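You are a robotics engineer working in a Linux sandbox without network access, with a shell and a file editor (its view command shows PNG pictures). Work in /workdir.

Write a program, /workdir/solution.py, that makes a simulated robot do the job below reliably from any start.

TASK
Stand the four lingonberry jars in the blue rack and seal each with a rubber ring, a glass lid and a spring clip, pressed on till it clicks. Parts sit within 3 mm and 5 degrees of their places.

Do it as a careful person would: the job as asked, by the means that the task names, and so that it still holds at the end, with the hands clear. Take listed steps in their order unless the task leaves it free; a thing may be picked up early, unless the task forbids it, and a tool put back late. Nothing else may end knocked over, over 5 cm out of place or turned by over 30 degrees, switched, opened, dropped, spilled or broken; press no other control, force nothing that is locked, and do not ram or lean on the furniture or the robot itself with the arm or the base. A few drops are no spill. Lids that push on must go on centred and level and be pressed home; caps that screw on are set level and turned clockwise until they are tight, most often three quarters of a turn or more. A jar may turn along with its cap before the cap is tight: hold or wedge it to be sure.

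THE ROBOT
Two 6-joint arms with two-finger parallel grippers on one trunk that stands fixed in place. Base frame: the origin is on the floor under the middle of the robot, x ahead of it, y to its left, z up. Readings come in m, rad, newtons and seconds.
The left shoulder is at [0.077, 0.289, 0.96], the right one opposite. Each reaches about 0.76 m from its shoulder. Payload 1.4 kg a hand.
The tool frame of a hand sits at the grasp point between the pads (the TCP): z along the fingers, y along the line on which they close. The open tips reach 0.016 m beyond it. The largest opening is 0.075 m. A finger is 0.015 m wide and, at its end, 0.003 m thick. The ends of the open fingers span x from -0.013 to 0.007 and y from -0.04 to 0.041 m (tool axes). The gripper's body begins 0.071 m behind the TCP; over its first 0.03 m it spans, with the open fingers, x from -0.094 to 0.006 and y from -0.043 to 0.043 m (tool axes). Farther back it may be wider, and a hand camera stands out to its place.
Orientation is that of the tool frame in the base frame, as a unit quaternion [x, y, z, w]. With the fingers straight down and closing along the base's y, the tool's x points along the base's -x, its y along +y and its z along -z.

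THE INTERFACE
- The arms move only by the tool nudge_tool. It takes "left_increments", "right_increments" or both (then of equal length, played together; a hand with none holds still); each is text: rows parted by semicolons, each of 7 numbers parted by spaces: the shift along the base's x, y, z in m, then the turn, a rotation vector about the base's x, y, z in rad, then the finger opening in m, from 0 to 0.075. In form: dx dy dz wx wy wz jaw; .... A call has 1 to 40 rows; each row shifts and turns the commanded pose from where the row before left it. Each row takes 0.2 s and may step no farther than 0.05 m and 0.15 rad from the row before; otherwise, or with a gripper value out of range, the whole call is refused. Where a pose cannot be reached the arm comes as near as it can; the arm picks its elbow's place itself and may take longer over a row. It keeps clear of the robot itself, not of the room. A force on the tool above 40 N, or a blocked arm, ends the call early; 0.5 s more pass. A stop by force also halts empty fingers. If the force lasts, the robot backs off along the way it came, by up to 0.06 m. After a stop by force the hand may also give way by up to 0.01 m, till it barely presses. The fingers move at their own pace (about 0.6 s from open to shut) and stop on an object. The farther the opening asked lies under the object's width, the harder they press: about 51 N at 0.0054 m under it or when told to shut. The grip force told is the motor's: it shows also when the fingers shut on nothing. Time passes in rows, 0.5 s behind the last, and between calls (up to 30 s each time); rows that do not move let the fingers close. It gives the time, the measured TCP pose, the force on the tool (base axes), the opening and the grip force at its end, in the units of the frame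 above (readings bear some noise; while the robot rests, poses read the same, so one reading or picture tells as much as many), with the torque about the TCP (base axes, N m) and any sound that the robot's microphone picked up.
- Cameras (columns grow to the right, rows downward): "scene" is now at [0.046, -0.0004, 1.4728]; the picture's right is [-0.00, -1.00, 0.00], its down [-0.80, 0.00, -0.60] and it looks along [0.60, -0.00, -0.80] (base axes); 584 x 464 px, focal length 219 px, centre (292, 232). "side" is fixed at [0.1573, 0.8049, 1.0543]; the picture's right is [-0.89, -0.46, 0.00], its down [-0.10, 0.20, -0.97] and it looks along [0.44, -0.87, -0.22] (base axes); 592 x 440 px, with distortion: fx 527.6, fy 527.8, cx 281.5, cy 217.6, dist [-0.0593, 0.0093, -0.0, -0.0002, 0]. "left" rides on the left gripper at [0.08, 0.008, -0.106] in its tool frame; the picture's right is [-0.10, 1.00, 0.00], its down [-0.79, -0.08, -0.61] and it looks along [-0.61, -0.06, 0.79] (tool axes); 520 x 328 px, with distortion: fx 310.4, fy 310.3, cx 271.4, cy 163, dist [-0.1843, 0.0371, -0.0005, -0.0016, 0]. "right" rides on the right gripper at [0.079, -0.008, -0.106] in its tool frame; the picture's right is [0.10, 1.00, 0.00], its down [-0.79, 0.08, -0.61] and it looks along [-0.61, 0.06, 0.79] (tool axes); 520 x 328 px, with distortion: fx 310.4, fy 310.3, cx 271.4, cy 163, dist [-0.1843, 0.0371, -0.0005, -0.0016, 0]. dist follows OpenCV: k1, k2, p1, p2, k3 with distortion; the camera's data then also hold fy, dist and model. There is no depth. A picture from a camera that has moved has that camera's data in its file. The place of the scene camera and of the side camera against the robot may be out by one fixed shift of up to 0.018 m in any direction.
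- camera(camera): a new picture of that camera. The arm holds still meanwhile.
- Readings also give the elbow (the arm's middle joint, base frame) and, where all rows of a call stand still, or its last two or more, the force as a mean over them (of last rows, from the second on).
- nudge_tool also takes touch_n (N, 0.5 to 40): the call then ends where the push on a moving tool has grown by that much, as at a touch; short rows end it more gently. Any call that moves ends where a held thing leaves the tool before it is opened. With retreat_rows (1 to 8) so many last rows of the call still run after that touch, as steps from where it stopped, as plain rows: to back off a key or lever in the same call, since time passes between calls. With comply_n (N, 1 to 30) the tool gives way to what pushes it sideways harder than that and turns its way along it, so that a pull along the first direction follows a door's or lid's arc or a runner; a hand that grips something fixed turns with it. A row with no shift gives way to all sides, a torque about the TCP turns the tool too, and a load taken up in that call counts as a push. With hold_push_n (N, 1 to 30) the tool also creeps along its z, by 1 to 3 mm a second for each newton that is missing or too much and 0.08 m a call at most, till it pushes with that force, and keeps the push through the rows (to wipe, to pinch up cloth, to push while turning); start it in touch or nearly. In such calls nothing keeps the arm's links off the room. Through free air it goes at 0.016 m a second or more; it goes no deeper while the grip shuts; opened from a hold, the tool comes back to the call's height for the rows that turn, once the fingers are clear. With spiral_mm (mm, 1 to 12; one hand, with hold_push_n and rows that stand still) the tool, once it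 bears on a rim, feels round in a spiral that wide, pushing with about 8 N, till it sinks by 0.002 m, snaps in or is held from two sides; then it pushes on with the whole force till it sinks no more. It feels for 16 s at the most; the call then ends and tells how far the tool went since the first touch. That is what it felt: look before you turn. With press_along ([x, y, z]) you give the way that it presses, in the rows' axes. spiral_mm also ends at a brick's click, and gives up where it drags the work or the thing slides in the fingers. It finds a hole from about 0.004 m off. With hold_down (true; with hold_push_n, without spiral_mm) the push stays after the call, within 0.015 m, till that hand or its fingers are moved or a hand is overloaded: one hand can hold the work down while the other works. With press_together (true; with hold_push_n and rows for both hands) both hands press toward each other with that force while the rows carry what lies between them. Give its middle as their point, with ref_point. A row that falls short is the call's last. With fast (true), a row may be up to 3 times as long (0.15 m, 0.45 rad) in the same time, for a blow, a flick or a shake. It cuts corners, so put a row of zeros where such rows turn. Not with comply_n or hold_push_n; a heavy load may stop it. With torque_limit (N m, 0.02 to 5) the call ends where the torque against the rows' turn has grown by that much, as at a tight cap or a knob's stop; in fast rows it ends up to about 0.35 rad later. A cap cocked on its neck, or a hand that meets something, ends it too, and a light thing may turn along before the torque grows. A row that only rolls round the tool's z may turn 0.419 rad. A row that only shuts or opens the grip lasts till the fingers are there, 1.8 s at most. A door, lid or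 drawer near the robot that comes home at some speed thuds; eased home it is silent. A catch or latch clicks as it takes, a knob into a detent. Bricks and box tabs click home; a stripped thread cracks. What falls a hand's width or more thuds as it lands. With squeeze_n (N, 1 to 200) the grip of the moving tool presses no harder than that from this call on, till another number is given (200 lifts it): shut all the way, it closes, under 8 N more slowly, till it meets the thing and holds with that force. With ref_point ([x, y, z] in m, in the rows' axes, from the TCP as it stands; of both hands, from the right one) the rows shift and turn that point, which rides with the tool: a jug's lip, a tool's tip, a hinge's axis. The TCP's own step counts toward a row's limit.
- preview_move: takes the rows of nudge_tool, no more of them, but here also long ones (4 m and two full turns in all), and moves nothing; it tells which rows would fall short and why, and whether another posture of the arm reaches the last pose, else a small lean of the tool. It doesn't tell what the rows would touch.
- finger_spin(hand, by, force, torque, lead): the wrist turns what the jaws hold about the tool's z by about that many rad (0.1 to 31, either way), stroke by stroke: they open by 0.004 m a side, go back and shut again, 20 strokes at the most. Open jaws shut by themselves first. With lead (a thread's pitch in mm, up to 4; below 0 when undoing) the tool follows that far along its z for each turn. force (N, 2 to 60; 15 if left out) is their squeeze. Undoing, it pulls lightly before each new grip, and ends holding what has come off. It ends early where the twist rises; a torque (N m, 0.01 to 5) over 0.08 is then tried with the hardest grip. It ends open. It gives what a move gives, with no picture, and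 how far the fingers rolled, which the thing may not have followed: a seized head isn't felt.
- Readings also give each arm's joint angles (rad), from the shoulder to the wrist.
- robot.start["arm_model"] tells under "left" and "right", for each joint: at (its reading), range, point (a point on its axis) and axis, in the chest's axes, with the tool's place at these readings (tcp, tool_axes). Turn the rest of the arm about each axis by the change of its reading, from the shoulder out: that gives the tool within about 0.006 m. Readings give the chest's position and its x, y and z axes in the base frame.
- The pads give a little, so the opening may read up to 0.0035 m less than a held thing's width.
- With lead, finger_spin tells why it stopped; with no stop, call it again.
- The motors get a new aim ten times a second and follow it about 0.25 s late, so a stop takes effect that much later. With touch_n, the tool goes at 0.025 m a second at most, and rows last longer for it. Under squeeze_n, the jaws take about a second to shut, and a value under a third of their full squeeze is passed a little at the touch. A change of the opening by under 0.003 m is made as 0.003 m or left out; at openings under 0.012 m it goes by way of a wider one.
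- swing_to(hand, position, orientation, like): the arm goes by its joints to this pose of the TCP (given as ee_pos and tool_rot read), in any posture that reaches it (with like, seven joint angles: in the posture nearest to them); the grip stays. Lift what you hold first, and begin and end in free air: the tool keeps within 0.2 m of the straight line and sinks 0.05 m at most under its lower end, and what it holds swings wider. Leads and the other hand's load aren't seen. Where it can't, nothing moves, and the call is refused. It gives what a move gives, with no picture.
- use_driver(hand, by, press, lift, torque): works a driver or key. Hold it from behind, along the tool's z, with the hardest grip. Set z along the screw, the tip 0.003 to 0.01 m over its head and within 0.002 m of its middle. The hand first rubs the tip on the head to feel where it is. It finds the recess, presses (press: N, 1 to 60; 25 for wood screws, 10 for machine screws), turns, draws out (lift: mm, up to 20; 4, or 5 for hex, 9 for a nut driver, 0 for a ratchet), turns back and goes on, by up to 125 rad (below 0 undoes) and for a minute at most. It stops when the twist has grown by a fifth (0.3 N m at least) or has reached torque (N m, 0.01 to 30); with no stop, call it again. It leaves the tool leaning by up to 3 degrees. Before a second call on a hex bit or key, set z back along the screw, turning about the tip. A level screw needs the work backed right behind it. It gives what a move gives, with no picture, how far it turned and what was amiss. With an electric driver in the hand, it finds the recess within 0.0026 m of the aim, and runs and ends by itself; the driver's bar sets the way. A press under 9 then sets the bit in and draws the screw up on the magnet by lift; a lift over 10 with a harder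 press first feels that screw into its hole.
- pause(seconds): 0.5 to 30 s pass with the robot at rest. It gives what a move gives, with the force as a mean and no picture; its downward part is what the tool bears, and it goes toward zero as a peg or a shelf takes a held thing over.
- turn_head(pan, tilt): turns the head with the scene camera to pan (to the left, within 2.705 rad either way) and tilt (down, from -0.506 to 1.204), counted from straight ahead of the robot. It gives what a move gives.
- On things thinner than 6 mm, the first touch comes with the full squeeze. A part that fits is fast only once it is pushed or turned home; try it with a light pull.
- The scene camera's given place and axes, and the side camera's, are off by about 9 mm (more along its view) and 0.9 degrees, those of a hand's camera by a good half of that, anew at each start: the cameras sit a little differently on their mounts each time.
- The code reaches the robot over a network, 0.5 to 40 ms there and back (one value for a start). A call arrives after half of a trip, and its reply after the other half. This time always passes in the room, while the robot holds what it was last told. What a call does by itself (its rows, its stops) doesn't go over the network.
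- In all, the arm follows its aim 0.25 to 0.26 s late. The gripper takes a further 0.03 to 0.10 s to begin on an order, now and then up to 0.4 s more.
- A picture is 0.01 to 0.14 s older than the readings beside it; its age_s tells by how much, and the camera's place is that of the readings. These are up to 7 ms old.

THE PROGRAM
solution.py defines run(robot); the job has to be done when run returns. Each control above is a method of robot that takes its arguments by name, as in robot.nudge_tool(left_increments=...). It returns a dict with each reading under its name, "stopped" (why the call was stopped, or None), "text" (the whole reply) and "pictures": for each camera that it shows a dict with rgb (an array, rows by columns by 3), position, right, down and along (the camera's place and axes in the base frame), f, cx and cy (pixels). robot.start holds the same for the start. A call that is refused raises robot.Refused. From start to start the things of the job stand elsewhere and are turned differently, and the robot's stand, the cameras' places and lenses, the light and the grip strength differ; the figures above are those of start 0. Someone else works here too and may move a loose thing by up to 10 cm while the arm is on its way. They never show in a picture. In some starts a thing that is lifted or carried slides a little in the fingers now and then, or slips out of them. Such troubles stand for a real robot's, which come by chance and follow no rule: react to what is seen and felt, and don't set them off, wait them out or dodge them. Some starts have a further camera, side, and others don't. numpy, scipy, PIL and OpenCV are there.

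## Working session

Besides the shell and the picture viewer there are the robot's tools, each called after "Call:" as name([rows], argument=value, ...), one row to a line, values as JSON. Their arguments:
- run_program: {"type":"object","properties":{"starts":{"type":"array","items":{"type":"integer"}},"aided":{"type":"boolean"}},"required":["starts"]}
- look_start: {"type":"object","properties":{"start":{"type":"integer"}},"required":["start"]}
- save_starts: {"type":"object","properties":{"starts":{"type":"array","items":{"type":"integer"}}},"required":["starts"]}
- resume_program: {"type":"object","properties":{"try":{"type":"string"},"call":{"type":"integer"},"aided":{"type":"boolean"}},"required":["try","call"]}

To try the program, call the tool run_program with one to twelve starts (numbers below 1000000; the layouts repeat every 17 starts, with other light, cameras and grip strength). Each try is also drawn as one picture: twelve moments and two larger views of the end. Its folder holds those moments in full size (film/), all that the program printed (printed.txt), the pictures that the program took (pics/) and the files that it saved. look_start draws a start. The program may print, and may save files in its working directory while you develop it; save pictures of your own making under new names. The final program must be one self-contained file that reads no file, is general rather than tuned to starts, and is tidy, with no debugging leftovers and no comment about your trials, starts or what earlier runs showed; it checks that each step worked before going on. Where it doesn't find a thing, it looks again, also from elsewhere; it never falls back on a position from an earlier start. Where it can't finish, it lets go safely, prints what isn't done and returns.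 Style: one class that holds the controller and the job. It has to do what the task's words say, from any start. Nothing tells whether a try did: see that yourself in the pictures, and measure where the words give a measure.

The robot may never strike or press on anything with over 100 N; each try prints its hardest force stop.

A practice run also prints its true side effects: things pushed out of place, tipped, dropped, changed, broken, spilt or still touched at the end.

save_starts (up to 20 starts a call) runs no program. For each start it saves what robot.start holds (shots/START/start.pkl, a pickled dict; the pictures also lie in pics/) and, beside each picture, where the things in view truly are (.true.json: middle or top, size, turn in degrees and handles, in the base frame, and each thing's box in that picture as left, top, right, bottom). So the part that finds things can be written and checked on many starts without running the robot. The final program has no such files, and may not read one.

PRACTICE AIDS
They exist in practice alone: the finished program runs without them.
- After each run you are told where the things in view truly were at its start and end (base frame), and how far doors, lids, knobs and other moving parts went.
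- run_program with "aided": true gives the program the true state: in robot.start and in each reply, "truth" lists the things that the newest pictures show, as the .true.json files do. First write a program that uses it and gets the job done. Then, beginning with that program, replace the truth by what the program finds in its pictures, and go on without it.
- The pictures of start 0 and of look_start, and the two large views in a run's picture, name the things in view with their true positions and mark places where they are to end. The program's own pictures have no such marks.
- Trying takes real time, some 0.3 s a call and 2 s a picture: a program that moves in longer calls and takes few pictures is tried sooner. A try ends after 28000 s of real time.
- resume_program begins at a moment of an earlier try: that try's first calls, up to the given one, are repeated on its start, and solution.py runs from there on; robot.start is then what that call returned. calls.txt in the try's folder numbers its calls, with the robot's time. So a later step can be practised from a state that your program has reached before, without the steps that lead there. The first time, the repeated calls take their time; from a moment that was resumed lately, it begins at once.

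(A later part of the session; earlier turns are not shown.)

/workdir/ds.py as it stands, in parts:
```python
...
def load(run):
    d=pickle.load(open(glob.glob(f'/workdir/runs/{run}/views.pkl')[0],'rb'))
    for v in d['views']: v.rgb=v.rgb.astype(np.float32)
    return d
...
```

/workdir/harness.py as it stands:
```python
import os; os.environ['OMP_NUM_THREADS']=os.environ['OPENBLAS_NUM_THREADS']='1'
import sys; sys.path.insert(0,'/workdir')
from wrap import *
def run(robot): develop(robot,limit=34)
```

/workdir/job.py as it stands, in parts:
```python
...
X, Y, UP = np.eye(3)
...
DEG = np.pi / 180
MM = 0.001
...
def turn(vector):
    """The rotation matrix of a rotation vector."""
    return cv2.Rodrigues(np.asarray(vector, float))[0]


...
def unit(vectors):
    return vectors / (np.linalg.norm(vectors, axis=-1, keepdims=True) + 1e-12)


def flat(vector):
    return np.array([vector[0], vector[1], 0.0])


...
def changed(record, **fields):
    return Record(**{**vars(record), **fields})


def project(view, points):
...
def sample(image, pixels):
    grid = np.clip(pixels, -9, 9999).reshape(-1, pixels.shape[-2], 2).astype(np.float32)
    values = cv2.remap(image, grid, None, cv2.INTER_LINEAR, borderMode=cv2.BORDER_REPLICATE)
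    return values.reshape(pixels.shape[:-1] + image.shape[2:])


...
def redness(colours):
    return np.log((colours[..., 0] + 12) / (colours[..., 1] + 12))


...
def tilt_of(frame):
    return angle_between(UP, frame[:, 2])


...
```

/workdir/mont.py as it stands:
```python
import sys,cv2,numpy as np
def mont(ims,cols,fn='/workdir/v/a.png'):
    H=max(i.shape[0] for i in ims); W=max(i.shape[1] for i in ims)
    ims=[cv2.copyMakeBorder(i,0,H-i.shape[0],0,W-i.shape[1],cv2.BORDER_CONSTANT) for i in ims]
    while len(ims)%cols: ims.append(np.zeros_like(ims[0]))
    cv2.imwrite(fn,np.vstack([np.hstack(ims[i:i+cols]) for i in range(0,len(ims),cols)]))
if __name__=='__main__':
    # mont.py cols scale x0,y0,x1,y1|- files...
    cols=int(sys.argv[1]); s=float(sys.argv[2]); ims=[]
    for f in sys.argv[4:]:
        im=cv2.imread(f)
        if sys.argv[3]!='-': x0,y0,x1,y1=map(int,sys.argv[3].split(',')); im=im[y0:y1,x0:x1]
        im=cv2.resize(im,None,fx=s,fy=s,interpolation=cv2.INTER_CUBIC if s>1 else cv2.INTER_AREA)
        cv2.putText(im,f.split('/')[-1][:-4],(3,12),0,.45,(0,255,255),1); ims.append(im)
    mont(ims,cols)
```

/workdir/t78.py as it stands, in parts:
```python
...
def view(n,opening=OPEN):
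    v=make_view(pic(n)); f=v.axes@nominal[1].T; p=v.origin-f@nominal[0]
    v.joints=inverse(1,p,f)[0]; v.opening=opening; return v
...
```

```bash
cd /workdir && cat src/d_find.py; sed -n 1,200p src/a_base.py
```

```text
    # ------------------------------------------------------------ knowing where things are

    def loose(self, kind):
        return [thing for thing in self.things if thing.kind == kind and thing.well is None]

    def forget(self, thing):
        self.things = [other for other in self.things if other is not thing]

    def fitted(self):
        return [thing for well in self.wells for thing in well.stack]

    def all_fitted(self, kind):
        return sum(thing.kind == kind for thing in self.fitted()) == len(self.wells)

    def on_rack(self, place):
        return apart(place, self.rack.position) < PLATE_RADIUS + 0.01

    def notice(self, arm, view):
        """Adds the loose parts that a picture shows to those already known. On the rack, where much looks like a part,
        only the kind that is being fitted is looked for."""
        view = self.masked(arm, view, self.fitted())
        self.unseen[well_shown(view)] *= 0.1
        for kind in ("ring", "lid", "jar", "clip"):
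            if self.all_fitted(kind):
                continue
            for place in suspects(view, kind)[:8]:
                pixel = project(view, place)
                taken = [middle_of(thing) for thing in self.things if thing.kind != kind and sureness(thing) > 0.2]
                if (self.on_rack(place) and kind != self.stage) or any(
                        apart(on_level(view, pixel, middle[2]), middle) < 0.03 for middle in taken):
                    continue
                found = locate(view, kind, resting_poses(kind, place), 0.03 if kind == "jar" else 0.012, 4)
                if is_credible(view, found) and TABLE - 0.02 < found.position[2] < TABLE + 0.045:
                    if kind == "ring" and not self.on_rack(place):
                        found.position = on_level(view, project(view, found.position), ON_PUCK)
                    self.remember(found)

    def remember(self, found):
        """Of two sightings in one place, the surer one stands."""
        same = [thing for thing in self.things
                if apart(middle_of(thing), middle_of(found)) < (0.045 if thing.kind == found.kind else 0.03)]
        if all(thing.well is None and sureness(found) > sureness(thing) for thing in same):
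            for thing in same:
                self.forget(thing)
            self.things.append(changed(found, well=None, tried=[], refusals=0, missed=False, clicked=False,
                                       inverted=False))
            self.update(self.things[-1], found)

    def update(self, thing, found):
        """Takes over a sighting. A ring that lies aslant away from the known pegs is propped up on something else."""
        thing.position, thing.frame, thing.score = found.position, found.frame, found.score
        thing.propped = tilt_of(thing.frame) > HANG / 2 and all(apart(peg, thing.position) > 0.025 for peg in self.pegs)
        if thing.kind == "ring" and not thing.propped:
            self.pegs = [peg for peg in self.pegs if apart(peg, thing.position) > 0.04]
            if is_on_peg(thing):
                self.pegs.append(peg_of(thing))

    def sight_again(self, arm, view, thing, radius):
        """Fits a loose part near where it is known to be. Tells whether it is there."""
        view = self.toward(arm, view, thing.position)
        poses = [(thing.position, thing.frame)] + resting_poses(thing.kind, middle_of(thing))
        found = locate(view, thing.kind, poses, radius)
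        if is_credible(view, found):
            heights = (TABLE, BOARD, ON_PUCK) if thing.kind == "ring" else (TABLE, BOARD)
            self.update(thing, at_rest([view], found, heights))
            thing.inverted |= thing.kind == "lid" and shows_hollow(view, thing)
        return is_credible(view, found)

    def expect(self, place, reach):
        """Marks the table round a place as worth searching."""
        self.unseen += np.exp(-(np.linalg.norm((SPOTS - place)[..., :2], axis=2) / reach) ** 2)

    def lose(self, thing):
        """Gives up a part's known place, and looks for it round there."""
        self.forget(thing)
        self.expect(middle_of(thing), 0.11)
        self.search([thing.kind], 3)

    def survey(self):
        """Looks at that part of the table where an unknown part is most likely to lie, each time from another side."""
        likely = cv2.GaussianBlur(self.unseen, (0, 0), 2, borderType=cv2.BORDER_CONSTANT)
        spot = SPOTS.reshape(-1, 3)[likely.argmax()]
        arm = min(self.arms, key=lambda arm: apart(spot, shoulder(arm.side)) + bool(arm.load))
        self.surveys += 1
        self.unseen[np.linalg.norm(SPOTS - spot, axis=2) < 0.08] *= 0.7
        target = np.maximum(spot - 0.03 * unit(flat(spot - shoulder(arm.side))), (0.25, -1, 0))
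        view = self.look_at(arm, target, 0.36, (0, 15, -15)[self.surveys % 3] * DEG, -15 * DEG, 0.9)
        if view:
            self.notice(arm, view)

    def look_for(self, arm, thing):
        """Looks at a loose part from above, and tells whether it is there. If not, the table round it is searched."""
        view = self.look_at(arm, middle_of(thing), 0.25, 0, -10 * DEG)
        if view and self.sight_again(arm, view, thing, 0.025):
            return True
        self.lose(thing)
        return False

    def search(self, kinds, looks):
        """Looks round until there is a part of these kinds for each well, or this many pictures are taken."""
        for _ in range(looks):
            if any(sum(thing.kind == kind for thing in self.things) < len(self.wells) for kind in kinds):
                self.survey()

    def look_again(self, kind):
        """Checks the loose parts of a kind and whatever seems to stand in their way, and searches the whole table."""
        places = [middle_of(thing) for thing in self.loose(kind)]
        for thing in list(self.things):
            if thing.well is None and any(apart(middle_of(thing), place) < 0.1 for place in places):
                thing.missed = True
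                self.look_for(min(self.arms, key=lambda arm: apart(thing.position, shoulder(arm.side))), thing)
        self.expect(self.rack.position, 0.5)
        self.search([kind], 16)

    def seat(self, well, kind):
        return flat(self.rack.position + self.rack.frame @ well.place) + UP * PARTS[kind].seat

    def move_rack(self, position, frame):
        """Takes the rack, and what stands in it, to be at this pose."""
        self.rack.position, self.rack.frame = flat(position) + UP * PLATE, levelled(frame)
        for well in self.wells:
            for thing in well.stack:
                thing.position = self.seat(well, thing.kind)

    def sight_rack(self, arm, view):
        """Fits the rack near where it is known to stand, or gives None."""
        view = self.masked(arm, view, self.fitted())
        _, position, frame = slide_over(view, rack_outline, [(self.rack.position, self.rack.frame)], 0.015)[0]
        found = align([view], rack_outline, position, frame, UPRIGHT, (6, 4, 3, 2, 2))
        return found if found.fit > 0.6 and found.seen > 35 else None

    def sight_jar(self, arm, view, well):
        """Fits the jar in a well, with what is already on it, or gives None."""
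        outline, seat = stack_outline(max(len(well.stack), 1)), self.seat(well, "jar")
        view = self.toward(arm, view, seat)
        guess = slide_over(view, outline, [(seat, np.eye(3))], 0.02)[0][1]
        found = fit_part([view], "jar", guess, np.eye(3), [0.005, 0.005, 0.0005, 0.003, 0.003, 0.001], outline)
        return found if found.score > PARTS["jar"].shown + 5 * apart(found.position, seat) else None

    def whole_outline(self, eye):
        """The outline of the rack with whatever stands in it."""
        curves = rack_outline(eye)
        for well in self.wells:
            place = well.place + UP * (PARTS["jar"].seat - PLATE)
            if well.stack:
                curves += [(points + place, *rest) for points, *rest in stack_outline(len(well.stack))(eye - place)]
        return curves

    def sight_moved_rack(self, view):
        """Fits the rack and its jars anywhere near where they were, or gives None."""
        poses = [(self.rack.position + (x, y, 0), self.rack.frame @ turn(UP * yaw))
                 for x, y, yaw in product((-0.07, 0, 0.07), (-0.07, 0, 0.07), np.arange(-40, 41, 5) * DEG)]
        options = []
        for _, position, frame in slide_over(view, self.whole_outline, poses, 0.045)[:4]:
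            poses = [(position, frame @ turn(UP * yaw)) for yaw in np.arange(-6, 7, 1.5) * DEG]
            options.append(slide_over(view, self.whole_outline, poses, 0.012)[0])
        _, position, frame = max(options, key=lambda option: option[0])
        found = align([view], self.whole_outline, position, frame, UPRIGHT, (4, 3, 2, 2))
        return found if agreement([view], self.whole_outline, found.position, found.frame) > 0.3 else None

    def find_rack_again(self):
        """Finds the rack anew, as it may have been moved. A free hand does the looking."""
        arm = min(self.arms, key=lambda arm: 2 * bool(arm.load) + arm.parked)
        for distance, yaw in ((0.38, 0), (0.42, 35), (0.42, -35)):
            view = self.look_at(arm, self.rack.position, distance, yaw * DEG, -10 * DEG, 0.94)
            found = view and self.sight_moved_rack(view)
            if found:
                self.move_rack(found.position, found.frame)
                return True
        return False
"""Stands four jars in a rack and seals each with a rubber ring, a glass lid and a spring clip."""
from contextlib import suppress
from itertools import permutations, product
from types import SimpleNamespace as Record

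import cv2
import numpy as np
from scipy.spatial.transform import Rotation

X, Y, UP = np.eye(3)
FINGERS_DOWN = np.diag([-1.0, 1.0, -1.0])
DEG = np.pi / 180
MM = 0.001

# The arm: link lengths, joint ranges, and the joints' dead bands (rad) and stiffness (N m per rad).
UPPER_ARM, FOREARM, FOREARM_BEND, WRIST = 0.264, np.hypot(0.245, 0.06), np.arctan2(0.06, 0.245), 0.074
WRIST_TO_TCP = np.array([0.044, 0.0, 0.1663])
JOINT_LOW = np.array([-2.5, -1.53, 0.04, -1.53, 0.04, -2.05])
JOINT_HIGH = np.array([2.5, 2.05, 3.05, 1.53, 3.1, 2.05])
DEAD_BAND = np.array([0.005, 0.016, -0.012, 0.011, 0.009, 0.007])
STIFFNESS = np.array([80.0, 80.0, 80.0, 10.0, 10.0, 10.0])
FADE = (1.7, 1.5, 1.3, 1.15, 1.0, 0.85, 0.7)

# The hand in its tool frame. A finger's outline is (x, thickness, z), round from the back of the pad.
OPEN = 0.075
FINGER = MM * np.array([(-35.9, 0, -30), (-29.2, 0, -20), (-22.4, 0, -10), (-16, 0, 0), (-9.4, 0, 8), (-1.9, 0, 16),
                        (9, 0, 16), (9, 2.7, 16), (9, 4.7, 5), (9, 6.2, -5), (9, 8.8, -15), (9, 13.2, -25),
                        (9, 17.3, -35), (9, 21.4, -45)])
FINGER_ROOT = MM * np.array([(-63, 0, -38), (-94, 0, -50), (-94, 22, -68), (9, 22, -68), (9, 0, -68)])
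PAD, PAD_END, PIVOT = MM * np.array([(2.5, 0.0, 9.0), (4.0, 0.0, 13.0), (-2.0, 0.0, -7.0)])
LEANS = np.arange(-40, 56, 5) * DEG
PALM = MM * np.array([(x, y, -68) for x in (-100, 6) for y in (-64, 64)])
HAND = MM * np.array([(x, y, z) for x in (-94, -60, -27, 6) for y in (-55, -18, 18, 55) for z in (-71, -101)]
                     + [(88 + x, y, -117 + z) for x in (-20, 0, 20) for y in (-22, 0, 22) for z in (-20, 0, 20)]
                     + [(x, 0, -125) for x in (20, 45)])
BASE_FRONT, BASE_TOP = 0.170, 0.890

# Heights in the base frame, and the rack.
TABLE, BOARD, ON_PUCK, PLATE = 0.740, 0.750, 0.766, 0.746
PLATE_RADIUS, WELL_OFFSET, RIM_OUTER, RIM_INNER, RIM_HEIGHT = 0.110, 0.050, 0.0317, 0.0278, 0.014

# The table within the arms' reach, as a grid of places to be searched.
SPOTS = np.array([[(x, y, BOARD) for y in np.arange(-0.7, 0.71, 0.02)] for x in np.arange(0.2, 0.73, 0.02)])

# The parts in the order in which they go on. Heights count from a part's underside.
#   seat: where the underside lies in the finished rack
#   top, tips: the height of its most telling outline, and of the fingertips that hold it
#   hover, caught: this far over its seat it is clear of what lies below; if it stops this high it has met something
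#   approach, widths, force: the hand's opening before the grip and in a good one, and the squeeze
#   sides: where it is gripped (0: across its middle)
#   rolls, pitches: by how many degrees it may turn between the pads
#   sure, shown: the least score that shows it somewhere on the table, and the least one that shows it in its place
PARTS = {"jar": Record(seat=0.7475, top=0.061, tips=0.047, hover=0.028, caught=0.0065, approach=OPEN,
                       widths=(0.054, 0.062), sides=(0,), rolls=(-14, -7, 0, 7, 14), pitches=3.5 * np.arange(-5, 6),
                       force=25, sure=0.5, shown=0.38),
         "ring": Record(seat=0.812, top=0.002, tips=-0.005, hover=0.024, caught=0.0, approach=0.018,
                        widths=(0.002, 0.011), sides=(-1, 1), rolls=(-14, 0, 14), pitches=(-10, 0, 10),
                        force=200, sure=0.62, shown=0.7),
         "lid": Record(seat=0.8145, top=0.011, tips=-0.001, hover=0.02, caught=0.005, approach=OPEN,
                       widths=(0.053, 0.059), sides=(0,), rolls=(0,), pitches=(-10, 0, 10),
                       force=20, sure=0.62, shown=0.55),
         "clip": Record(seat=0.8045, top=0.026, tips=0.030, hover=0.036, caught=0.0105, approach=0.05,
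                        widths=(0.01, 0.018), sides=(0,), rolls=(0,), pitches=(-10, 0, 10),
                        force=15, sure=0.54, shown=0.46)}
NECK_TOP = 0.8205

# How far the rack may be expected to shift and turn from a guessed pose.
UPRIGHT = [0.01, 0.01, 0.0005, 0.003, 0.003, 0.1]

# A move that costs more than this is not made.
AWKWARD = 60

# A ring: the radius of its wall's middle, the opening that just pinches it, and how it hangs when it is off its seat.
WALL, RING_PINCH, HANG_SHIFT, HANG = 0.025, 0.0568, 0.009, 31 * DEG


# ---------------------------------------------------------------- geometry

def turn(vector):
    """The rotation matrix of a rotation vector."""
    return cv2.Rodrigues(np.asarray(vector, float))[0]


def turn_between(first, second):
    """The rotation vector, in base axes, that takes one orientation to another."""
    return cv2.Rodrigues(second @ first.T)[0].ravel()


def yaw_of(frame):
    return turn_between(np.eye(3), frame)[2]


def from_quaternion(quaternion):
    return Rotation.from_quat(quaternion).as_matrix()


def unit(vectors):
    return vectors / (np.linalg.norm(vectors, axis=-1, keepdims=True) + 1e-12)


def flat(vector):
    return np.array([vector[0], vector[1], 0.0])


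def apart(first, second):
    """The horizontal distance between two points."""
    return np.hypot(first[0] - second[0], first[1] - second[1])


def angle_between(first, second):
    return np.arccos(np.clip(first @ second, -1, 1))


def tilt_to(axis):
    """The smallest rotation that takes the vertical to this axis."""
    return turn(unit(np.cross(UP, axis)) * angle_between(UP, axis))


def circle(count, radius=1.0, height=0.0):
    angles = np.arange(count) * 2 * np.pi / count
    return np.stack([radius * np.cos(angles), radius * np.sin(angles), np.full(count, height)], 1)


def hand_frame(yaw, lean):
    """Fingers down, leaning by `lean` toward the direction `yaw`, with the camera behind them."""
    return turn(UP * yaw) @ turn(-Y * lean) @ FINGERS_DOWN


def across(yaw):
    """The direction in which the fingers close at this yaw."""
    return np.array([-np.sin(yaw), np.cos(yaw), 0.0])


def grasp_pose(tips, position, axis, yaw, lean, side=0):
    """The tool pose that holds a part with its axis through the middle of the pads or, with a side, by its wall there.
    A wall that slopes across the fingers is met half way."""
    hand, pad = hand_frame(yaw, lean), PAD_END if side else PAD
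    tilt = tilt_to(unit(axis - 0.5 * abs(side) * (axis @ across(yaw)) * across(yaw)))
    height = tips + np.max((pad - FINGER[5:7]) @ hand[2])
    return position + side * WALL * tilt_to(axis) @ across(yaw) + tilt @ (UP * height - hand @ pad), tilt @ hand


def tips_height(position, frame):
    return position[2] + np.min(FINGER[5:7] @ frame[2])


def solve(residual, x, spread, scale, rounds=2):
    """Robust Gauss-Newton fit of x, which is expected within `spread` of zero."""
    for _ in range(rounds):
        errors = residual(x)
        slopes = np.stack([(residual(x + 0.01 * step) - errors) / 0.01 for step in np.diag(spread)], 1)
        weights = 1 / (scale ** 2 + errors ** 2)
        normal = slopes.T @ (slopes * weights[:, None]) + np.eye(len(x))
        x = x - spread * np.linalg.solve(normal, slopes.T @ (weights * errors) + x / spread)
    return x


# ---------------------------------------------------------------- kinematics (side: +1 left, -1 right)

def shoulder(side):
    return np.array([0.06, 0.3 * side, 0.96])


def bearing(side, point):
    offset = point - shoulder(side)
    return np.arctan2(offset[1], offset[0])


def chain(side, q):
    """The places of shoulder, elbow, wrist and hand, and the tool's orientation."""
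    slope = q[1] + q[2] - np.pi / 2
    pitch = slope + q[3] - np.pi / 2
    swing = turn(UP * -side * q[0])
    links = [(0.02, 0, 0), (UPPER_ARM * np.sin(q[1]), 0, UPPER_ARM * np.cos(q[1])),
             (FOREARM * np.cos(FOREARM_BEND - slope), 0, FOREARM * np.sin(FOREARM_BEND - slope)),
             (-WRIST * np.sin(pitch), 0, -WRIST * np.cos(pitch))]
    frame = swing @ turn(Y * pitch) @ turn(X * side * (q[4] - np.pi / 2)) @ turn(UP * side * q[5]) @ FINGERS_DOWN
    return shoulder(side) + np.cumsum(links, 0) @ swing.T, frame


def forward(side, q):
    places, frame = chain(side, q)
    return places[3] + frame @ WRIST_TO_TCP, frame


def inverse(side, position, frame):
    """The joint angles for a tool pose, and how much farther the elbow could stretch."""
    hand = position - frame @ WRIST_TO_TCP - shoulder(side)
    swing = np.arctan2(hand[1], hand[0])
    local = turn(UP * -swing) @ frame @ FINGERS_DOWN
    pitch = np.arctan2(local[0, 2], local[2, 2])
    out = np.hypot(hand[0], hand[1]) + WRIST * np.sin(pitch) - 0.02
    high = hand[2] + WRIST * np.cos(pitch)
    span = np.hypot(out, high)
    cosine = (span ** 2 + UPPER_ARM ** 2 - FOREARM ** 2) / (2 * span * UPPER_ARM)
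    upper = np.arctan2(high, out) + np.arccos(np.clip(cosine, -1, 1))
    slope = FOREARM_BEND - np.arctan2(high - UPPER_ARM * np.sin(upper), out - UPPER_ARM * np.cos(upper))
    q = [-side * swing, np.pi / 2 - upper, slope + upper, np.pi / 2 + pitch - slope,
         np.pi / 2 - side * np.arcsin(np.clip(local[1, 2], -1, 1)), side * np.arctan2(local[1, 0], local[1, 1])]
    return np.array(q), UPPER_ARM + FOREARM - span
```

```bash
cd /workdir && cat sv.py | head -40; cat t87.py | head -60; sed -n '/ 61[0-9] /,$p' runs/096_start4111/out.txt | head -5; cat lq.sh; cat rs.sh; cat ed.py
```

```text
# sv.py run cols scale call call ... : show the pictures taken at these calls (or ranges a-b)
from ds import *
d=load(sys.argv[1]); want=[tuple(map(int,(a.split('-')*2)[:2])) if '-' in a else (int(a),int(a)) for a in sys.argv[4:]]
mont([img(v,float(sys.argv[3]),text=f'{v.call} {v.tag}') for v in d['views'] if any(a<=v.call<=b for a,b in want)],int(sys.argv[2]))
from ds import *
S=pickle.load(open('lids.pkl','rb'))
for o in S: o.r=shows_hollow(changed(o.view,rgb=o.view.rgb.astype(np.float32)),o)
for t in ('take','over','held','put','hover'):
    print(t,'upright flagged',sum(o.r for o in S if o.tag==t and not o.inv),'of',sum(o.tag==t and not o.inv for o in S),'| inverted flagged',sum(o.r for o in S if o.tag==t and o.inv),'of',sum(o.tag==t and o.inv for o in S))
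print([(o.run,o.call,o.tag,o.inv) for o in S if o.r!=o.inv and (o.tag=='take' or o.r)])
#!/bin/bash
# lq.sh run... : only what went other than smoothly
for r in "$@"; do echo "== $r"; awk '/=== step/{h=$0; sub(/plan [0-9.]*s /,"",h); sub(/=== step/,"#",h); split(substr($1,2),a," "); if(n&&a[1]-n>60)print "   (slow: " a[1]-n " calls) " p; n=a[1]; p=h; shown=0; if(/None$/)print h; next}
/stops so far: [0-9]*.\]/{next}
/left the tool|heard: snap/ && !/thud/{next}
/TROUBLE|NOT SEEN|stacks|real|Error|LIMIT|  !|lower False|again None|EXAMINE [a-z]* (crooked|missing)|rack None|jar None/{if(!shown&&!/stacks|real/){print h; shown=1}; print}' runs/$r/out.txt | cut -c1-150; done
#!/bin/bash
# rs.sh run call limit [run call limit ...] : resume harness, checkpoint chosen by the start number
D="{"; while [ $# -gt 0 ]; do D="$D'${1##*start}':('/workdir/runs/$1/ck/$2.pkl',$3),"; shift 3; done; D="$D}"
sed "s#develop(robot,limit=34)#develop(robot,*$D[os.getcwd().split('start')[-1]])#" harness.py > solution.py
def sub(path, old, new):
    path='/workdir/src/'+path if '/' not in path and not path.startswith('wrap') else path
    s=open(path).read(); assert s.count(old)==1, (path, s.count(old), old[:70]); open(path,'w').write(s.replace(old,new))
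def fn(path, name, new):
    """replace a whole function or method"""
    import re
    path='/workdir/src/'+path; s=open(path).read()
    m=re.search(r'^( *)def '+name+r'\(.*?(?=^\1(?:def |# -|class )|^(?=\S)(?!def '+name+r'\()(?=def |# |[A-Z_]+.* = |class )|\Z)',s,re.S|re.M); assert m,name
    tail=s[m.start():m.end()]; gap=tail[len(tail.rstrip('\n')):]
    open(path,'w').write(s[:m.start()]+(new.strip('\n')+gap if new else '')+s[m.end():])
```

```bash
cd /workdir && cat src/d_plan.py; cat wrap.py | head -30; wc -l harness.py
```

```text
    # ------------------------------------------------------------ planning

    def pose_cost(self, arm, position, frame, obstacles, opening):
        """How awkward a tool pose is: near the arm's limits, near other things, or near the card behind the rack."""
        slack = min(self.slack(arm, position, frame), self.slack(arm, position + UP * 0.035, frame))
        if slack < 0:
            return np.inf
        cramp = max(0.02 - self.room(arm, position, frame, obstacles, opening), 0)
        tips = position + np.vstack([points[5:8] for points in finger_points(opening)]) @ frame.T
        body = position + HAND @ frame.T
        behind = np.max(body[:, 0] - 0.2 * (body[:, 2] - TABLE)) - max(self.rack.position[0] + 0.14, position[0] + 0.03)
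        return (2 * max(1 - slack / 0.2, 0) ** 2 + (cramp / 0.01) ** 2 + 100 * max(cramp - 0.018, 0) / 0.01
                + (max(TABLE - 0.004 - tips[:, 2].min(), 0) / 0.002) ** 2 + (max(behind, 0) / 0.03) ** 2)

    def best_yaw(self, arm, place, pose_at, obstacles, opening, dislike=lambda yaw: 0):
        """The least cost of the pose `pose_at(yaw)` near this place, and its yaw."""
        best = (np.inf, 0.0)
        if apart(place, shoulder(arm.side)) < 0.72:
            for offset in sorted(np.arange(-120, 121, 15) * DEG, key=abs):
                yaw = bearing(arm.side, place) + offset
                cost = 0.5 * offset ** 2 + dislike(yaw)
                if cost < best[0]:
                    best = min(best, (cost + self.pose_cost(arm, *pose_at(yaw), obstacles, opening), yaw))
        return best

    def take_pose(self, thing, yaw, lean, side):
        """The grasp on a part. A ring that is stuck on its peg is taken as it will hang once it has been loosened."""
        position, frame = thing.position, thing.frame
        if is_stuck(thing):
            position, frame = hanging(peg_of(thing), -side * across(yaw))
        return grasp_pose(PARTS[thing.kind].tips, position, frame[:, 2], yaw, lean, side)

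    def take_options(self, arm, thing):
        """For each way to hold a part, the cost and the yaw of the best grasp. Yaws already tried cost more."""
        if is_lying(thing):
            return [(self.lying_grasp(arm, thing)[0], 0.0)] * len(LEANS)

        def dislike(yaw, side):
            cost = sum(max(np.cos(2 * (yaw - old)), 0) for old in thing.tried)
            if side and not is_level(thing.frame) and not is_stuck(thing):
                below_top = 1 + side * across(yaw) @ unit(flat(thing.frame[:, 2]))
                cost += 8 * below_top ** 2 + 100 * (below_top > 0.55 and is_on_peg(thing))
            return cost

        obstacles = self.obstacles(thing, *self.beneath(thing))
        return [self.best_yaw(arm, thing.position, lambda yaw: self.take_pose(thing, yaw, lean, side), obstacles,
                              PARTS[thing.kind].approach, lambda yaw: dislike(yaw, side))
                for side, lean in product(PARTS[thing.kind].sides, LEANS)]

    def beneath(self, thing):
        return [other for other in self.fitted() if apart(other.position, thing.position) < 0.03]

    def in_the_way(self, kind, well):
        return [thing for thing in self.loose(kind) if apart(middle_of(thing), self.seat(well, kind)) < 0.06]

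    def put_options(self, arm, kind, well):
        part, seat = PARTS[kind], self.seat(well, kind)
        obstacles = self.obstacles(*well.stack, *self.in_the_way(kind, well))
        return [self.best_yaw(arm, seat, lambda yaw: grasp_pose(part.tips, seat, UP, yaw, lean, side), obstacles,
                              part.approach)
                for side, lean in product(part.sides, LEANS)]

    def best_move(self, arm, thing, well, takes, puts):
        blocked = any(other is not thing for other in self.in_the_way(thing.kind, well))
        moves = [Record(arm=arm, thing=thing, well=well, yaw=take[1], lean=lean, side=side,
                        cost=min(take[0] + put[0] + ((lean - 8 * DEG) / (20 * DEG)) ** 2 + 1e4 * blocked, 1e4))
                 for take, put, (side, lean) in zip(takes, puts, product(PARTS[thing.kind].sides, LEANS))]
        return min(moves, key=lambda move: move.cost)

    def next_move(self, kind, wells):
        """Shares the loose parts of a kind out among these wells, and gives the move that should come first."""
        things = sorted(self.loose(kind), key=lambda thing: 0.05 * len(thing.tried) - thing.score
                        - self.on_rack(thing.position))[:len(wells)]
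        puts = [[self.put_options(arm, kind, well) for arm in self.arms] for well in wells]
        moves = []
        for thing in things:
            takes = [self.take_options(arm, thing) for arm in self.arms]
            moves.append([min((self.best_move(arm, thing, well, *options)
                               for arm, *options in zip(self.arms, takes, put)), key=lambda move: move.cost)
                          for well, put in zip(wells, puts)])
        shares = [[row[i] for row, i in zip(moves, order)] for order in permutations(range(len(wells)), len(things))]
        share = min(shares, key=lambda share: sum(move.cost for move in share))
        return min((move for move in share if move.cost < AWKWARD), default=None,
                   key=lambda move: 2 * move.arm.parked + 0.3 * move.cost + 0.4 * len(move.thing.tried)
                   + 5 * is_lying(move.thing) - 8 * apart(self.seat(move.well, kind), shoulder(move.arm.side)))

    def lying_grasp(self, arm, jar):
        """The cost and the pose of the best grasp across the flange of a jar that lies on its side. As the jar swings
        up, the flange creeps toward the fingertips and the jar's foot, so it is taken as deep as the table allows."""
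        axis, obstacles, best = jar.frame[:, 2], self.obstacles(jar), (np.inf, None)
        options = [((lean / (25 * DEG)) ** 2 + (roll / (15 * DEG)) ** 2 + (skew / (8 * DEG)) ** 2,
                    turn(axis * roll) @ hand_frame(np.arctan2(axis[1], axis[0]) + way + skew, lean))
                   for way in (0, np.pi) for skew in np.array([-16, -8, 0, 8, 16]) * DEG
                   for lean in np.arange(-30, 46, 7.5) * DEG for roll in np.arange(-30, 31, 6) * DEG]
        for cost, frame in sorted(options, key=lambda option: option[0]):
            if cost < best[0]:
                position = top_of(jar) - flat(axis) * 0.004 - frame @ PIVOT
                lowest = tips_height(position, frame) - abs(frame[2, 1]) * OPEN / 2
                shallow = max(top_of(jar)[2] - 0.026 - lowest, 0) / -frame[2, 2]
                pose = position - frame[:, 2] * shallow, frame
                cost += (shallow / 0.005) ** 2 + self.pose_cost(arm, *pose, obstacles, OPEN)
                best = min(best, (cost, pose), key=lambda option: option[0])
        return best

    def free_place(self, arm):
        """The cost, place and yaw for standing the load on the table within easy reach. The table is known to be even
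        where a jar or a lid has stood level; other places may lie across a board's edge, and cost more."""
        origin, obstacles = middle_of(arm.load.thing), self.obstacles()
        nearer = [origin + turn(UP * bearing(arm.side, origin)) @ (-back, aside, 0)
                  for back, aside in product(np.arange(0, 0.25, 0.04), (-0.08, -0.04, 0, 0.04, 0.08))]
        options = [(np.inf, None, 0.0)]
        for place, doubt in [(place, 0) for place in [origin] + self.vacated] + [
                (place, 3 + 5 * apart(place, origin)) for place in nearer
                if min(origin[0], 0.38) <= place[0] <= origin[0] and abs(place[1]) <= max(abs(origin[1]), 0.45)]:
            if np.all(np.linalg.norm(obstacles[:, :2] - place[:2], axis=1) - obstacles[:, 2] > 0.04):
                place = flat(place) + UP * BOARD
                cost, yaw = self.put_cost(arm, place, obstacles)
                too_far = max(apart(place, shoulder(arm.side)) - 0.5, 0)
                options.append((cost + doubt + (too_far / 0.05) ** 2, place, yaw))
        return min(options, key=lambda option: option[0])

    def pinch_pose(self, arms, place, tips, along, obstacles):
        """The best arm and pose for a pinch across something round, as nearly as may be along this direction."""
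        options = []
        for arm, lean in product(arms, LEANS):
            cost, yaw = self.best_yaw(arm, place, lambda yaw: grasp_pose(tips, place, UP, yaw, lean), obstacles, OPEN,
                                      lambda yaw: 8 * (1 - (across(yaw) @ along) ** 2))
            options.append((cost + (lean / (20 * DEG)) ** 2 + arm.parked, arm, *grasp_pose(tips, place, UP, yaw, lean)))
        cost, arm, position, frame = min(options, key=lambda option: option[0])
        if cost > AWKWARD:
            raise RuntimeError("there is no good way to pinch the ring")
        return arm, position, frame

    def put_pose(self, arm, seat, yaw):
        """The tool pose that holds the load level on this seat."""
        frame = turn(UP * yaw) @ FINGERS_DOWN @ tilt_to(-arm.load.frame[:, 2]).T
        return seat - frame @ arm.load.position, frame

    def put_cost(self, arm, seat, obstacles):
        """The least cost of holding the load level on this seat, and the yaw for it."""
        opening = PARTS[arm.load.thing.kind].approach
        return self.best_yaw(arm, seat, lambda yaw: self.put_pose(arm, seat, yaw), obstacles, opening)

    def meeting(self, arm, other):
        """The best way to pass a lid to the other hand, which takes it from the far side with its fingers crosswise:
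        the pose that holds it up, its own pose as the other hand has it, and that hand's grasp in this frame."""
        held, held_frame = self.put_pose(arm, np.zeros(3), 0)
        grasps = [grasp_pose(PARTS["lid"].tips, np.zeros(3), UP, yaw * DEG, lean * DEG)
                  for yaw, lean in product((-90, 90), (10, 25))]
        options = []
        for x, way, slope, roll in product((0.36, 0.44), range(60, 121, 15), (90, 105), range(0, 360, 15)):
            place = np.array([x, 0, 1.0])
            frame = turn(UP * way * DEG * arm.side) @ turn(Y * slope * DEG) @ turn(UP * roll * DEG)
            offer = place + frame @ held, frame @ held_frame
            place, frame = place + frame[:, 2] * BODY["lid"][:, 2].max(), frame * (1, -1, -1)
            for grasp, hand in grasps if self.slack(arm, *offer) > 0 else ():
                slacks = [self.slack(other, place + frame @ (grasp + UP * off), frame @ hand) for off in (0, 0.06)]
                options.append(Record(offer=offer, place=place, frame=frame, grasp=grasp, hand=hand,
                                      slack=min(slacks + [self.slack(arm, *offer)])))
        return max(options, key=lambda option: option.slack, default=None)
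"""development wrapper: logs calls, views and truth"""
import pickle, time, os, traceback, numpy as np, job
from job import *
cv2.setNumThreads(1)
np.set_printoptions(precision=4,suppress=True,linewidth=190)
class Rec:
    def __init__(s,robot): s._r=robot; s.start=robot.start; s.Refused=robot.Refused; s.n=0; s.note(robot.start)
    def note(s,r):
        if r.get('truth'): s.now=r['truth']
    def __getattr__(s,name):
        if name=='now': return []
        f=getattr(s._r,name)
        def g(**k):
            r=f(**k); s.n+=1; s.note(r); return r
        return g
KIND={'lingonberry jar':'jar','rubber ring':'ring','glass lid':'lid','spring clip':'clip','preserving rack':'rack'}
STATE=('arms','rack','things','wells','pucks','rack_sightings')
def mm(v): return '('+' '.join(f'{x*1e3:.1f}' for x in v)+')'
def tl(f): return f'{angle_between(UP,f[:,2])/DEG:.1f}'
def centre(t):
    c=np.array(t['centre'],float)
    if KIND.get(t['name'])=='clip': y=t['yaw']*DEG; c[:2]-=.0063*np.array([-np.sin(y),np.cos(y)])
    return c
class Dev(Preserver):
    def __init__(s,robot,ck=None):
        s.out=open('out.txt','w'); s.views=[]; s.tag=''; s.t0=time.time(); s.step=0
        if ck is None: super().__init__(Rec(robot))
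        else:
            d=pickle.load(open(ck,'rb')); d['step']-=1; s.robot=Rec(robot); s.reading=robot.start; s.heard=''; s.stage=None; s.vacated=[]; s.unseen=np.zeros(SPOTS.shape[:2]); s.surveys=0; s.robot.n=d.pop('n'); s.step=d.pop('step'); s.__dict__.update(d); [setattr(w,'failures',getattr(w,'failures',0)) for w in s.wells]
    def say(s,*a): print(f"[{s.robot.n} {s.reading['time_s']:.0f}s]",*a,file=s.out,flush=True)
4 harness.py
```

```bash
cd /workdir && python3 sv.py 096_start4111 3 0.9 623-645 && awk -F'[][ ]' '$2>=600 && $2<=720' runs/096_start4111/out.txt | cut -c1-170 | head -70; cat t84.py
```

```text
[605 941s]  seen [0.4812 0.3319 0.75  ] tilt 0.1 score 0.86 ([0.474, 0.335, 0.756], 0)
[609 946s]  again (-0.1 2.1 0.0)
[611 950s]  in err (-0.7 0.2 0.8)
[615 955s]  load (4.3 0.4 19.3) d (-0.1 0.4 2.3) pitch 13.6 roll -0.5 score 0.81/0.25 w 0.0554
[616 957s]   ! left ['stopped in row 6 (left hand): the held thing left the tool; the commanded pose is now the measured one']
[616 957s] TROUBLE the lid is not in the hand
[623 964s]  NOT SEEN [0.4936 0.187  0.75  ] tilt 0.0 score 0.86 ([0.539, 0.217, 0.756], 180)
[627 967s]  survey {'jar': 4, 'ring': 4, 'lid': 4, 'clip': 4}
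[627 967s] === step 13 lid known 2 plan 0.8s left [0.543 0.218 0.746] tilt 1.5 cost 0.2 lean 15 yaw -25 side 0
[631 976s]  seen [0.5452 0.2172 0.75  ] tilt 0.2 score 0.84 ([0.539, 0.217, 0.756], 180)
[635 981s]  again (-0.1 -1.6 0.0)
[636 984s]  in err (0.4 2.2 1.2)
[640 989s]  load (3.7 0.1 17.6) d (-0.6 0.1 0.2) pitch 15.6 roll -0.2 score 0.80/0.68 w 0.0554
[644 995s]  load (3.7 0.2 20.8) d (-0.0 0.1 3.2) pitch 15.0 roll 0.1 score 0.72/0.23 w 0.0550
[644 995s]  jar ('(2.2 -1.2 -0.3)', 0.79)
[649 1003s]  load (3.7 0.2 20.8) d (-0.2 -0.4 -0.0) pitch 14.6 roll 0.0 score 0.84/0.82 w 0.0550
[649 1003s]  jar ('(0.4 -2.9 0.4)', 0.75)
[652 1010s]  lower False load off seat (2.5 -1.9 6.7)
[655 1013s]  load (3.7 0.2 20.8) d (-0.1 -0.4 -0.1) pitch 14.8 roll 0.1 score 0.79/0.79 w 0.0550
[655 1013s]  jar ('(0.5 -2.6 0.3)', 0.75)
[658 1020s]  lower False load off seat (0.2 -1.0 6.6)
[663 1028s]  load (3.7 0.2 20.8) d (-0.0 -0.4 -0.2) pitch 14.7 roll 0.1 score 0.81/0.80 w 0.0550
[663 1028s]  jar ('(0.2 -2.7 0.3)', 0.75)
[667 1038s]  lower False load off seat (4.6 -4.3 7.1)
[670 1041s]  load (3.6 -0.1 20.5) d (-0.0 -0.3 -0.3) pitch 15.2 roll -0.1 score 0.82/0.74 w 0.0550
[670 1041s]  jar ('(0.5 -2.9 0.4)', 0.74)
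[673 1048s]  lower False load off seat (0.1 0.6 7.2)
[676 1052s]  load (3.6 -0.1 20.5) d (-0.4 -0.1 0.4) pitch 14.9 roll 0.1 score 0.81/0.79 w 0.0550
[676 1052s]  jar ('(0.9 -2.5 0.5)', 0.75)
[679 1059s]  lower False load off seat (3.7 0.2 7.0)
[683 1068s]   ! left ['stopped in row 9 (left hand): the held thing left the tool; the commanded pose is now the measured one']
[683 1068s] TROUBLE the lid is not in the hand
[691 1076s]  jar ('(-0.1 -1.7 -0.2)', 0.7)
[691 1076s]  EXAMINE lid seated tilt 0.1 0.77 (-1.1 -1.6 8.6) truth (0.827, 180, '(0.0 -1.0)')
[691 1076s] === step 14 lid known 1 plan 0.3s left [0.63  0.256 0.736] tilt 16.2 cost 7.6 lean 40 yaw -4 side 0
[695 1082s]  seen [0.6315 0.2511 0.74  ] tilt 15.5 score 0.78 ([0.619, 0.254, 0.754], 16)
[697 1086s]  again (4.5 -0.7 0.0)
[699 1090s]  in err (2.4 0.9 3.6)
[703 1095s]  load (14.8 -0.2 12.0) d (3.1 -0.2 -5.8) pitch 39.2 roll 0.5 score 0.54/0.20 w 0.0546
[707 1101s]  load (14.8 -0.2 12.0) d (2.3 0.5 -3.5) pitch 40.8 roll 0.1 score 0.58/0.54 w 0.0546
[707 1101s]  jar ('(2.2 -3.0 -1.1)', 0.64)
[713 1112s]  load (14.8 -0.2 12.0) d (0.6 0.4 -0.0) pitch 38.7 roll 0.9 score 0.49/0.44 w 0.0546
[713 1112s]  jar ('(1.6 -4.7 -0.7)', 0.64)
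[717 1122s]  lower True load off seat (1.6 -2.4 2.7)
from ds import *
import pickle
out=[]
for d in sorted(glob.glob('runs/0[4-8]*_start*')):
    if not os.path.exists(d+'/views.pkl') or d[5:8] in ('084','082'): continue
    try: D=pickle.load(open(d+'/views.pkl','rb'))
    except Exception as e: continue
    V=D['views']
    for i,v in enumerate(V[:-1]):
        if v.tag not in ('held','put','hover','take','over') or not hasattr(v,'snap'): continue
        s=pickle.loads(V[i+1].snap); s0=pickle.loads(v.snap)
        if v.tag in ('held','put','hover'):
            l=s['load']
            if not l or l.thing.kind!='lid' or not s0['load']: continue
            p,f=v.tool; pos,fr=p+f@l.position,f@l.frame
        else:
            L=[t for t in s['things'] if t.kind=='lid' and t.well is None and apart(t.position,v.tool[0])<.14]
            if not L or sum(len(w.stack) for w in s['wells'])<8 or sum(len(w.stack) for w in s['wells'])>11: continue
            t=min(L,key=lambda t:apart(t.position,v.tool[0]+v.tool[1][:,2]*.05)); pos,fr=t.position,t.frame
        T=[t for w in V[i:i+2] for t in w.truth if 'lid' in t['name'] and apart(t['centre'],pos)<.03 and abs(t['centre'][2]-pos[2])<.07]
        if not T: continue
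        w=changed(v,snap=None,truth=None); 
        out.append(Record(view=w,position=pos,frame=fr,inv=T[0]['tilt']>90,run=d[5:],tag=v.tag,call=v.call))
pickle.dump(out,open('lids.pkl','wb')); print(len(out),sum(o.inv for o in out))
```

View /workdir/v/a.png

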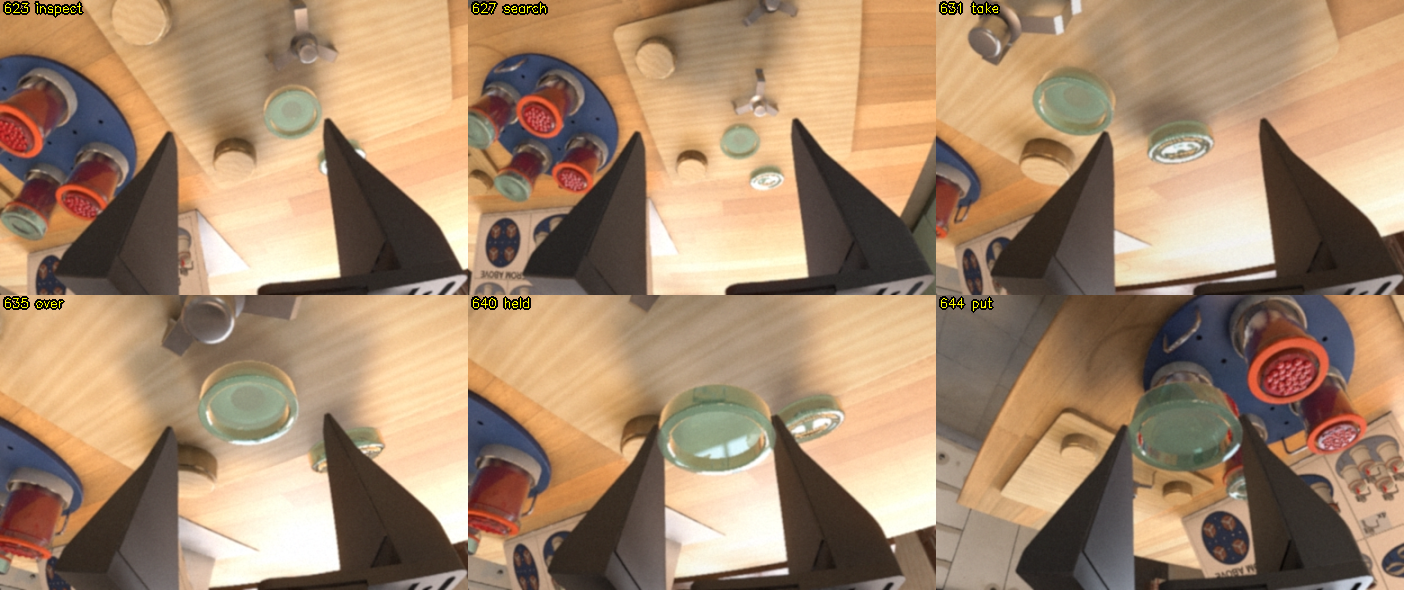

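```bash
cd /workdir && sed -e "s#runs/0\[4-8\]\*_start\*#runs/0[4-9]*_start*#" t84.py > t100.py && time python3 t100.py && cat > t101.py <<'E'
from ds import *
S=pickle.load(open('lids.pkl','rb'))
def val(view,lid):
    def band(inner, outer):
        points = MM * (np.linspace(inner, outer, 11)[:, None] * rays[:, None] + UP * 12)
        return redness(sample(view.rgb, project(view, lid.position + points @ lid.frame.T)))
    away = unit(flat((lid.position - view.origin) @ lid.frame))
    rays = np.array([turn(UP * sense * angle * DEG) @ away for angle in range(40, 81, 10) for sense in (-1, 1)])
    floor, wall, rim = np.median(band(10, 15), 1), band(19, 24).max(1), band(24, 27.5).min(1)
    return np.median(wall - np.maximum(floor, rim))
for o in S: o.r=val(changed(o.view,rgb=o.view.rgb.astype(np.float32)),o)
for t in ('take','over','held','put','hover'):
    u=np.sort([o.r for o in S if o.tag==t and not o.inv]); i=[(round(o.r,2),o.run,o.call) for o in S if o.tag==t and o.inv]
    print(t,len(u),'upright pct',np.percentile(u,[50,90,99]).round(3),'top',u[-6:].round(2)); print('   inv',sorted(i)[:9],len(i))
E
python3 t101.py
```

```text
1839 168
take 465 upright pct [0.002 0.021 0.047] top [0.05 0.05 0.06 0.06 0.06 0.08]
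   inv [(np.float32(0.0), '089_start3009', 703), (np.float32(0.0), '089_start3009', 742), (np.float32(0.0), '089_start3015', 827), (np.float32(0.0), '089_start3015', 840), (np.float32(0.01), '089_start3009', 665), (np.float32(0.02), '063_start23', 544), (np.float32(0.02), '063_start23', 616), (np.float32(0.02), '083_start1013', 699), (np.float32(0.02), '089_start3015', 806)] 53
over 396 upright pct [0.    0.01  0.027] top [0.03 0.03 0.03 0.03 0.05 0.05]
   inv [(np.float32(-0.01), '089_start3015', 712), (np.float32(0.0), '063_start23', 547), (np.float32(-0.0), '063_start23', 619), (np.float32(0.0), '083_start1013', 703), (np.float32(0.0), '088_start1014', 621), (np.float32(0.0), '088_start1014', 712), (np.float32(0.0), '089_start3009', 705), (np.float32(0.0), '089_start3015', 592), (np.float32(0.0), '089_start3015', 846)] 41
held 382 upright pct [-0.018  0.006  0.03 ] top [0.02 0.03 0.04 0.04 0.04 0.06]
   inv [(np.float32(-0.01), '083_start1013', 709), (np.float32(0.0), '089_start3015', 852), (np.float32(0.01), '089_start3015', 717), (np.float32(0.02), '083_start1013', 797), (np.float32(0.03), '063_start23', 552), (np.float32(0.03), '063_start23', 624), (np.float32(0.04), '088_start1014', 627), (np.float32(0.07), '087_start1012', 671), (np.float32(0.08), '096_start4111', 640)] 15
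put 396 upright pct [-0.     0.018  0.038] top [0.03 0.04 0.04 0.04 0.05 0.05]
   inv [(np.float32(-0.01), '089_start3015', 856), (np.float32(0.0), '089_start3015', 721), (np.float32(0.0), '089_start3015', 732), (np.float32(-0.0), '089_start3015', 750), (np.float32(0.0), '089_start3015', 873), (np.float32(0.01), '088_start1014', 657), (np.float32(0.01), '089_start3015', 737), (np.float32(0.01), '089_start3015', 881), (np.float32(0.01), '089_start3015', 888)] 49
hover 32 upright pct [-0.002  0.008  0.015] top [0.01 0.01 0.01 0.01 0.01 0.02]
   inv [(np.float32(-0.0), '089_start3015', 860), (np.float32(0.01), '089_start3015', 725), (np.float32(0.09), '087_start1012', 679), (np.float32(0.17), '088_start1014', 635), (np.float32(0.18), '063_start23', 630), (np.float32(0.2), '063_start23', 558), (np.float32(0.36), '096_start4111', 649), (np.float32(0.41), '087_start1012', 541), (np.float32(0.44), '086_start1007', 638)] 10
real	0m37.099s
user	0m7.984s
sys	0m6.920s
```

```bash
cd /workdir && cat >> t101.py <<'E'
print()
for o in S:
    if o.inv and o.tag in('take','over','held') and o.position[2]<0.8+0.08*(o.tag=='held'): print(o.run,o.call,o.tag,round(float(o.r),2),o.position.round(3),round(tilt_of(o.frame)/DEG))
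E
python3 t101.py | tail -75
```

```text
086_start1007 768 over 0.19 [0.277 0.372 0.75 ] 0
087_start1012 524 take 0.2 [ 0.46  -0.528  0.75 ] 0
087_start1012 527 over 0.21 [ 0.458 -0.529  0.75 ] 0
087_start1012 532 held 0.21 [ 0.458 -0.529  0.791] 1
087_start1012 597 take 0.22 [ 0.462 -0.53   0.75 ] 0
087_start1012 600 over 0.19 [ 0.46  -0.529  0.75 ] 0
087_start1012 664 take 0.29 [0.359 0.304 0.749] 0
087_start1012 666 over 0.18 [0.36  0.303 0.749] 0
087_start1012 671 held 0.07 [0.363 0.304 0.798] 1
087_start1012 816 take 0.15 [0.36  0.304 0.749] 0
087_start1012 820 take 0.35 [0.36  0.3   0.749] 0
087_start1012 824 take 0.17 [0.36  0.305 0.749] 0
087_start1012 828 over 0.2 [0.361 0.302 0.749] 0
088_start1014 619 take 0.2 [0.576 0.326 0.739] 0
088_start1014 621 over 0.0 [0.578 0.326 0.739] 0
088_start1014 627 held 0.04 [0.579 0.326 0.788] 1
088_start1014 706 take 0.18 [0.577 0.325 0.739] 0
088_start1014 710 take 0.2 [0.575 0.326 0.739] 0
088_start1014 712 over 0.0 [0.578 0.327 0.739] 0
089_start3009 604 take 0.45 [ 0.387 -0.471  0.75 ] 0
089_start3009 606 over 0.4 [ 0.387 -0.47   0.75 ] 0
089_start3009 665 take 0.01 [0.394 0.342 0.75 ] 0
089_start3009 667 over 0.01 [0.394 0.342 0.75 ] 0
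089_start3009 703 take 0.0 [0.392 0.351 0.75 ] 0
089_start3009 705 over 0.0 [0.392 0.351 0.75 ] 0
089_start3009 742 take 0.0 [0.392 0.351 0.75 ] 0
089_start3009 746 take 0.2 [0.41  0.331 0.75 ] 0
089_start3009 750 take 0.2 [0.417 0.328 0.749] 0
089_start3009 754 over 0.02 [0.419 0.329 0.749] 0
089_start3010 583 take 0.25 [ 0.466 -0.402  0.75 ] 0
089_start3010 585 over 0.24 [ 0.466 -0.402  0.75 ] 0
089_start3010 680 take 0.31 [0.465 0.406 0.75 ] 0
089_start3010 682 over 0.25 [0.465 0.405 0.75 ] 0
089_start3011 509 take 0.32 [0.342 0.512 0.75 ] 0
089_start3011 512 over 0.28 [0.34  0.511 0.75 ] 0
089_start3011 572 take 0.33 [ 0.366 -0.402  0.74 ] 0
089_start3011 574 over 0.3 [ 0.366 -0.402  0.74 ] 0
089_start3012 534 take 0.26 [ 0.453 -0.331  0.75 ] 0
089_start3012 536 over 0.09 [ 0.454 -0.332  0.75 ] 0
089_start3012 640 take 0.25 [ 0.448 -0.332  0.75 ] 0
089_start3012 642 over 0.11 [ 0.45  -0.332  0.75 ] 0
089_start3014 600 take 0.14 [0.449 0.279 0.75 ] 0
089_start3014 603 over 0.01 [0.45  0.279 0.75 ] 0
089_start3014 694 take 0.28 [ 0.271 -0.445  0.75 ] 0
089_start3014 696 over 0.23 [ 0.271 -0.444  0.75 ] 0
089_start3015 557 take 0.27 [ 0.481 -0.511  0.75 ] 0
089_start3015 559 over 0.26 [ 0.48 -0.51  0.75] 0
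089_start3015 590 take 0.11 [0.596 0.288 0.74 ] 0
089_start3015 592 over 0.0 [0.598 0.287 0.74 ] 0
089_start3015 710 take 0.12 [0.56  0.145 0.747] 12
089_start3015 712 over -0.01 [0.56  0.145 0.747] 12
089_start3015 717 held 0.01 [0.561 0.146 0.791] 12
089_start3015 806 take 0.02 [0.565 0.146 0.746] 10
089_start3015 810 take 0.1 [0.563 0.147 0.746] 11
089_start3015 812 over 0.01 [0.563 0.146 0.746] 11
089_start3015 823 take 0.18 [0.572 0.144 0.74 ] 0
089_start3015 827 take 0.0 [0.564 0.137 0.75 ] 0
089_start3015 829 over 0.01 [0.566 0.135 0.75 ] 0
089_start3015 840 take 0.0 [0.57  0.134 0.75 ] 0
089_start3015 844 take 0.1 [0.577 0.147 0.74 ] 0
089_start3015 846 over 0.0 [0.577 0.145 0.74 ] 0
089_start3015 852 held 0.0 [0.576 0.144 0.783] 2
089_start3015 918 take 0.08 [0.578 0.147 0.74 ] 0
089_start3015 920 over 0.0 [0.579 0.146 0.74 ] 0
089_start3016 792 take 0.52 [ 0.347 -0.389  0.75 ] 0
089_start3016 794 over 0.48 [ 0.347 -0.389  0.75 ] 0
089_start3016 887 take 0.28 [0.408 0.421 0.749] 0
089_start3016 889 over 0.24 [0.409 0.421 0.749] 0
089_start3017 571 take 0.25 [0.468 0.399 0.749] 0
089_start3017 573 over 0.24 [0.469 0.4   0.749] 0
089_start3017 669 take 0.22 [ 0.568 -0.416  0.74 ] 0
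089_start3017 673 take 0.15 [ 0.567 -0.416  0.74 ] 0
089_start3017 675 over 0.02 [ 0.569 -0.414  0.74 ] 0
096_start4111 635 over 0.13 [0.545 0.216 0.75 ] 0
096_start4111 640 held 0.08 [0.547 0.218 0.8  ] 1
```

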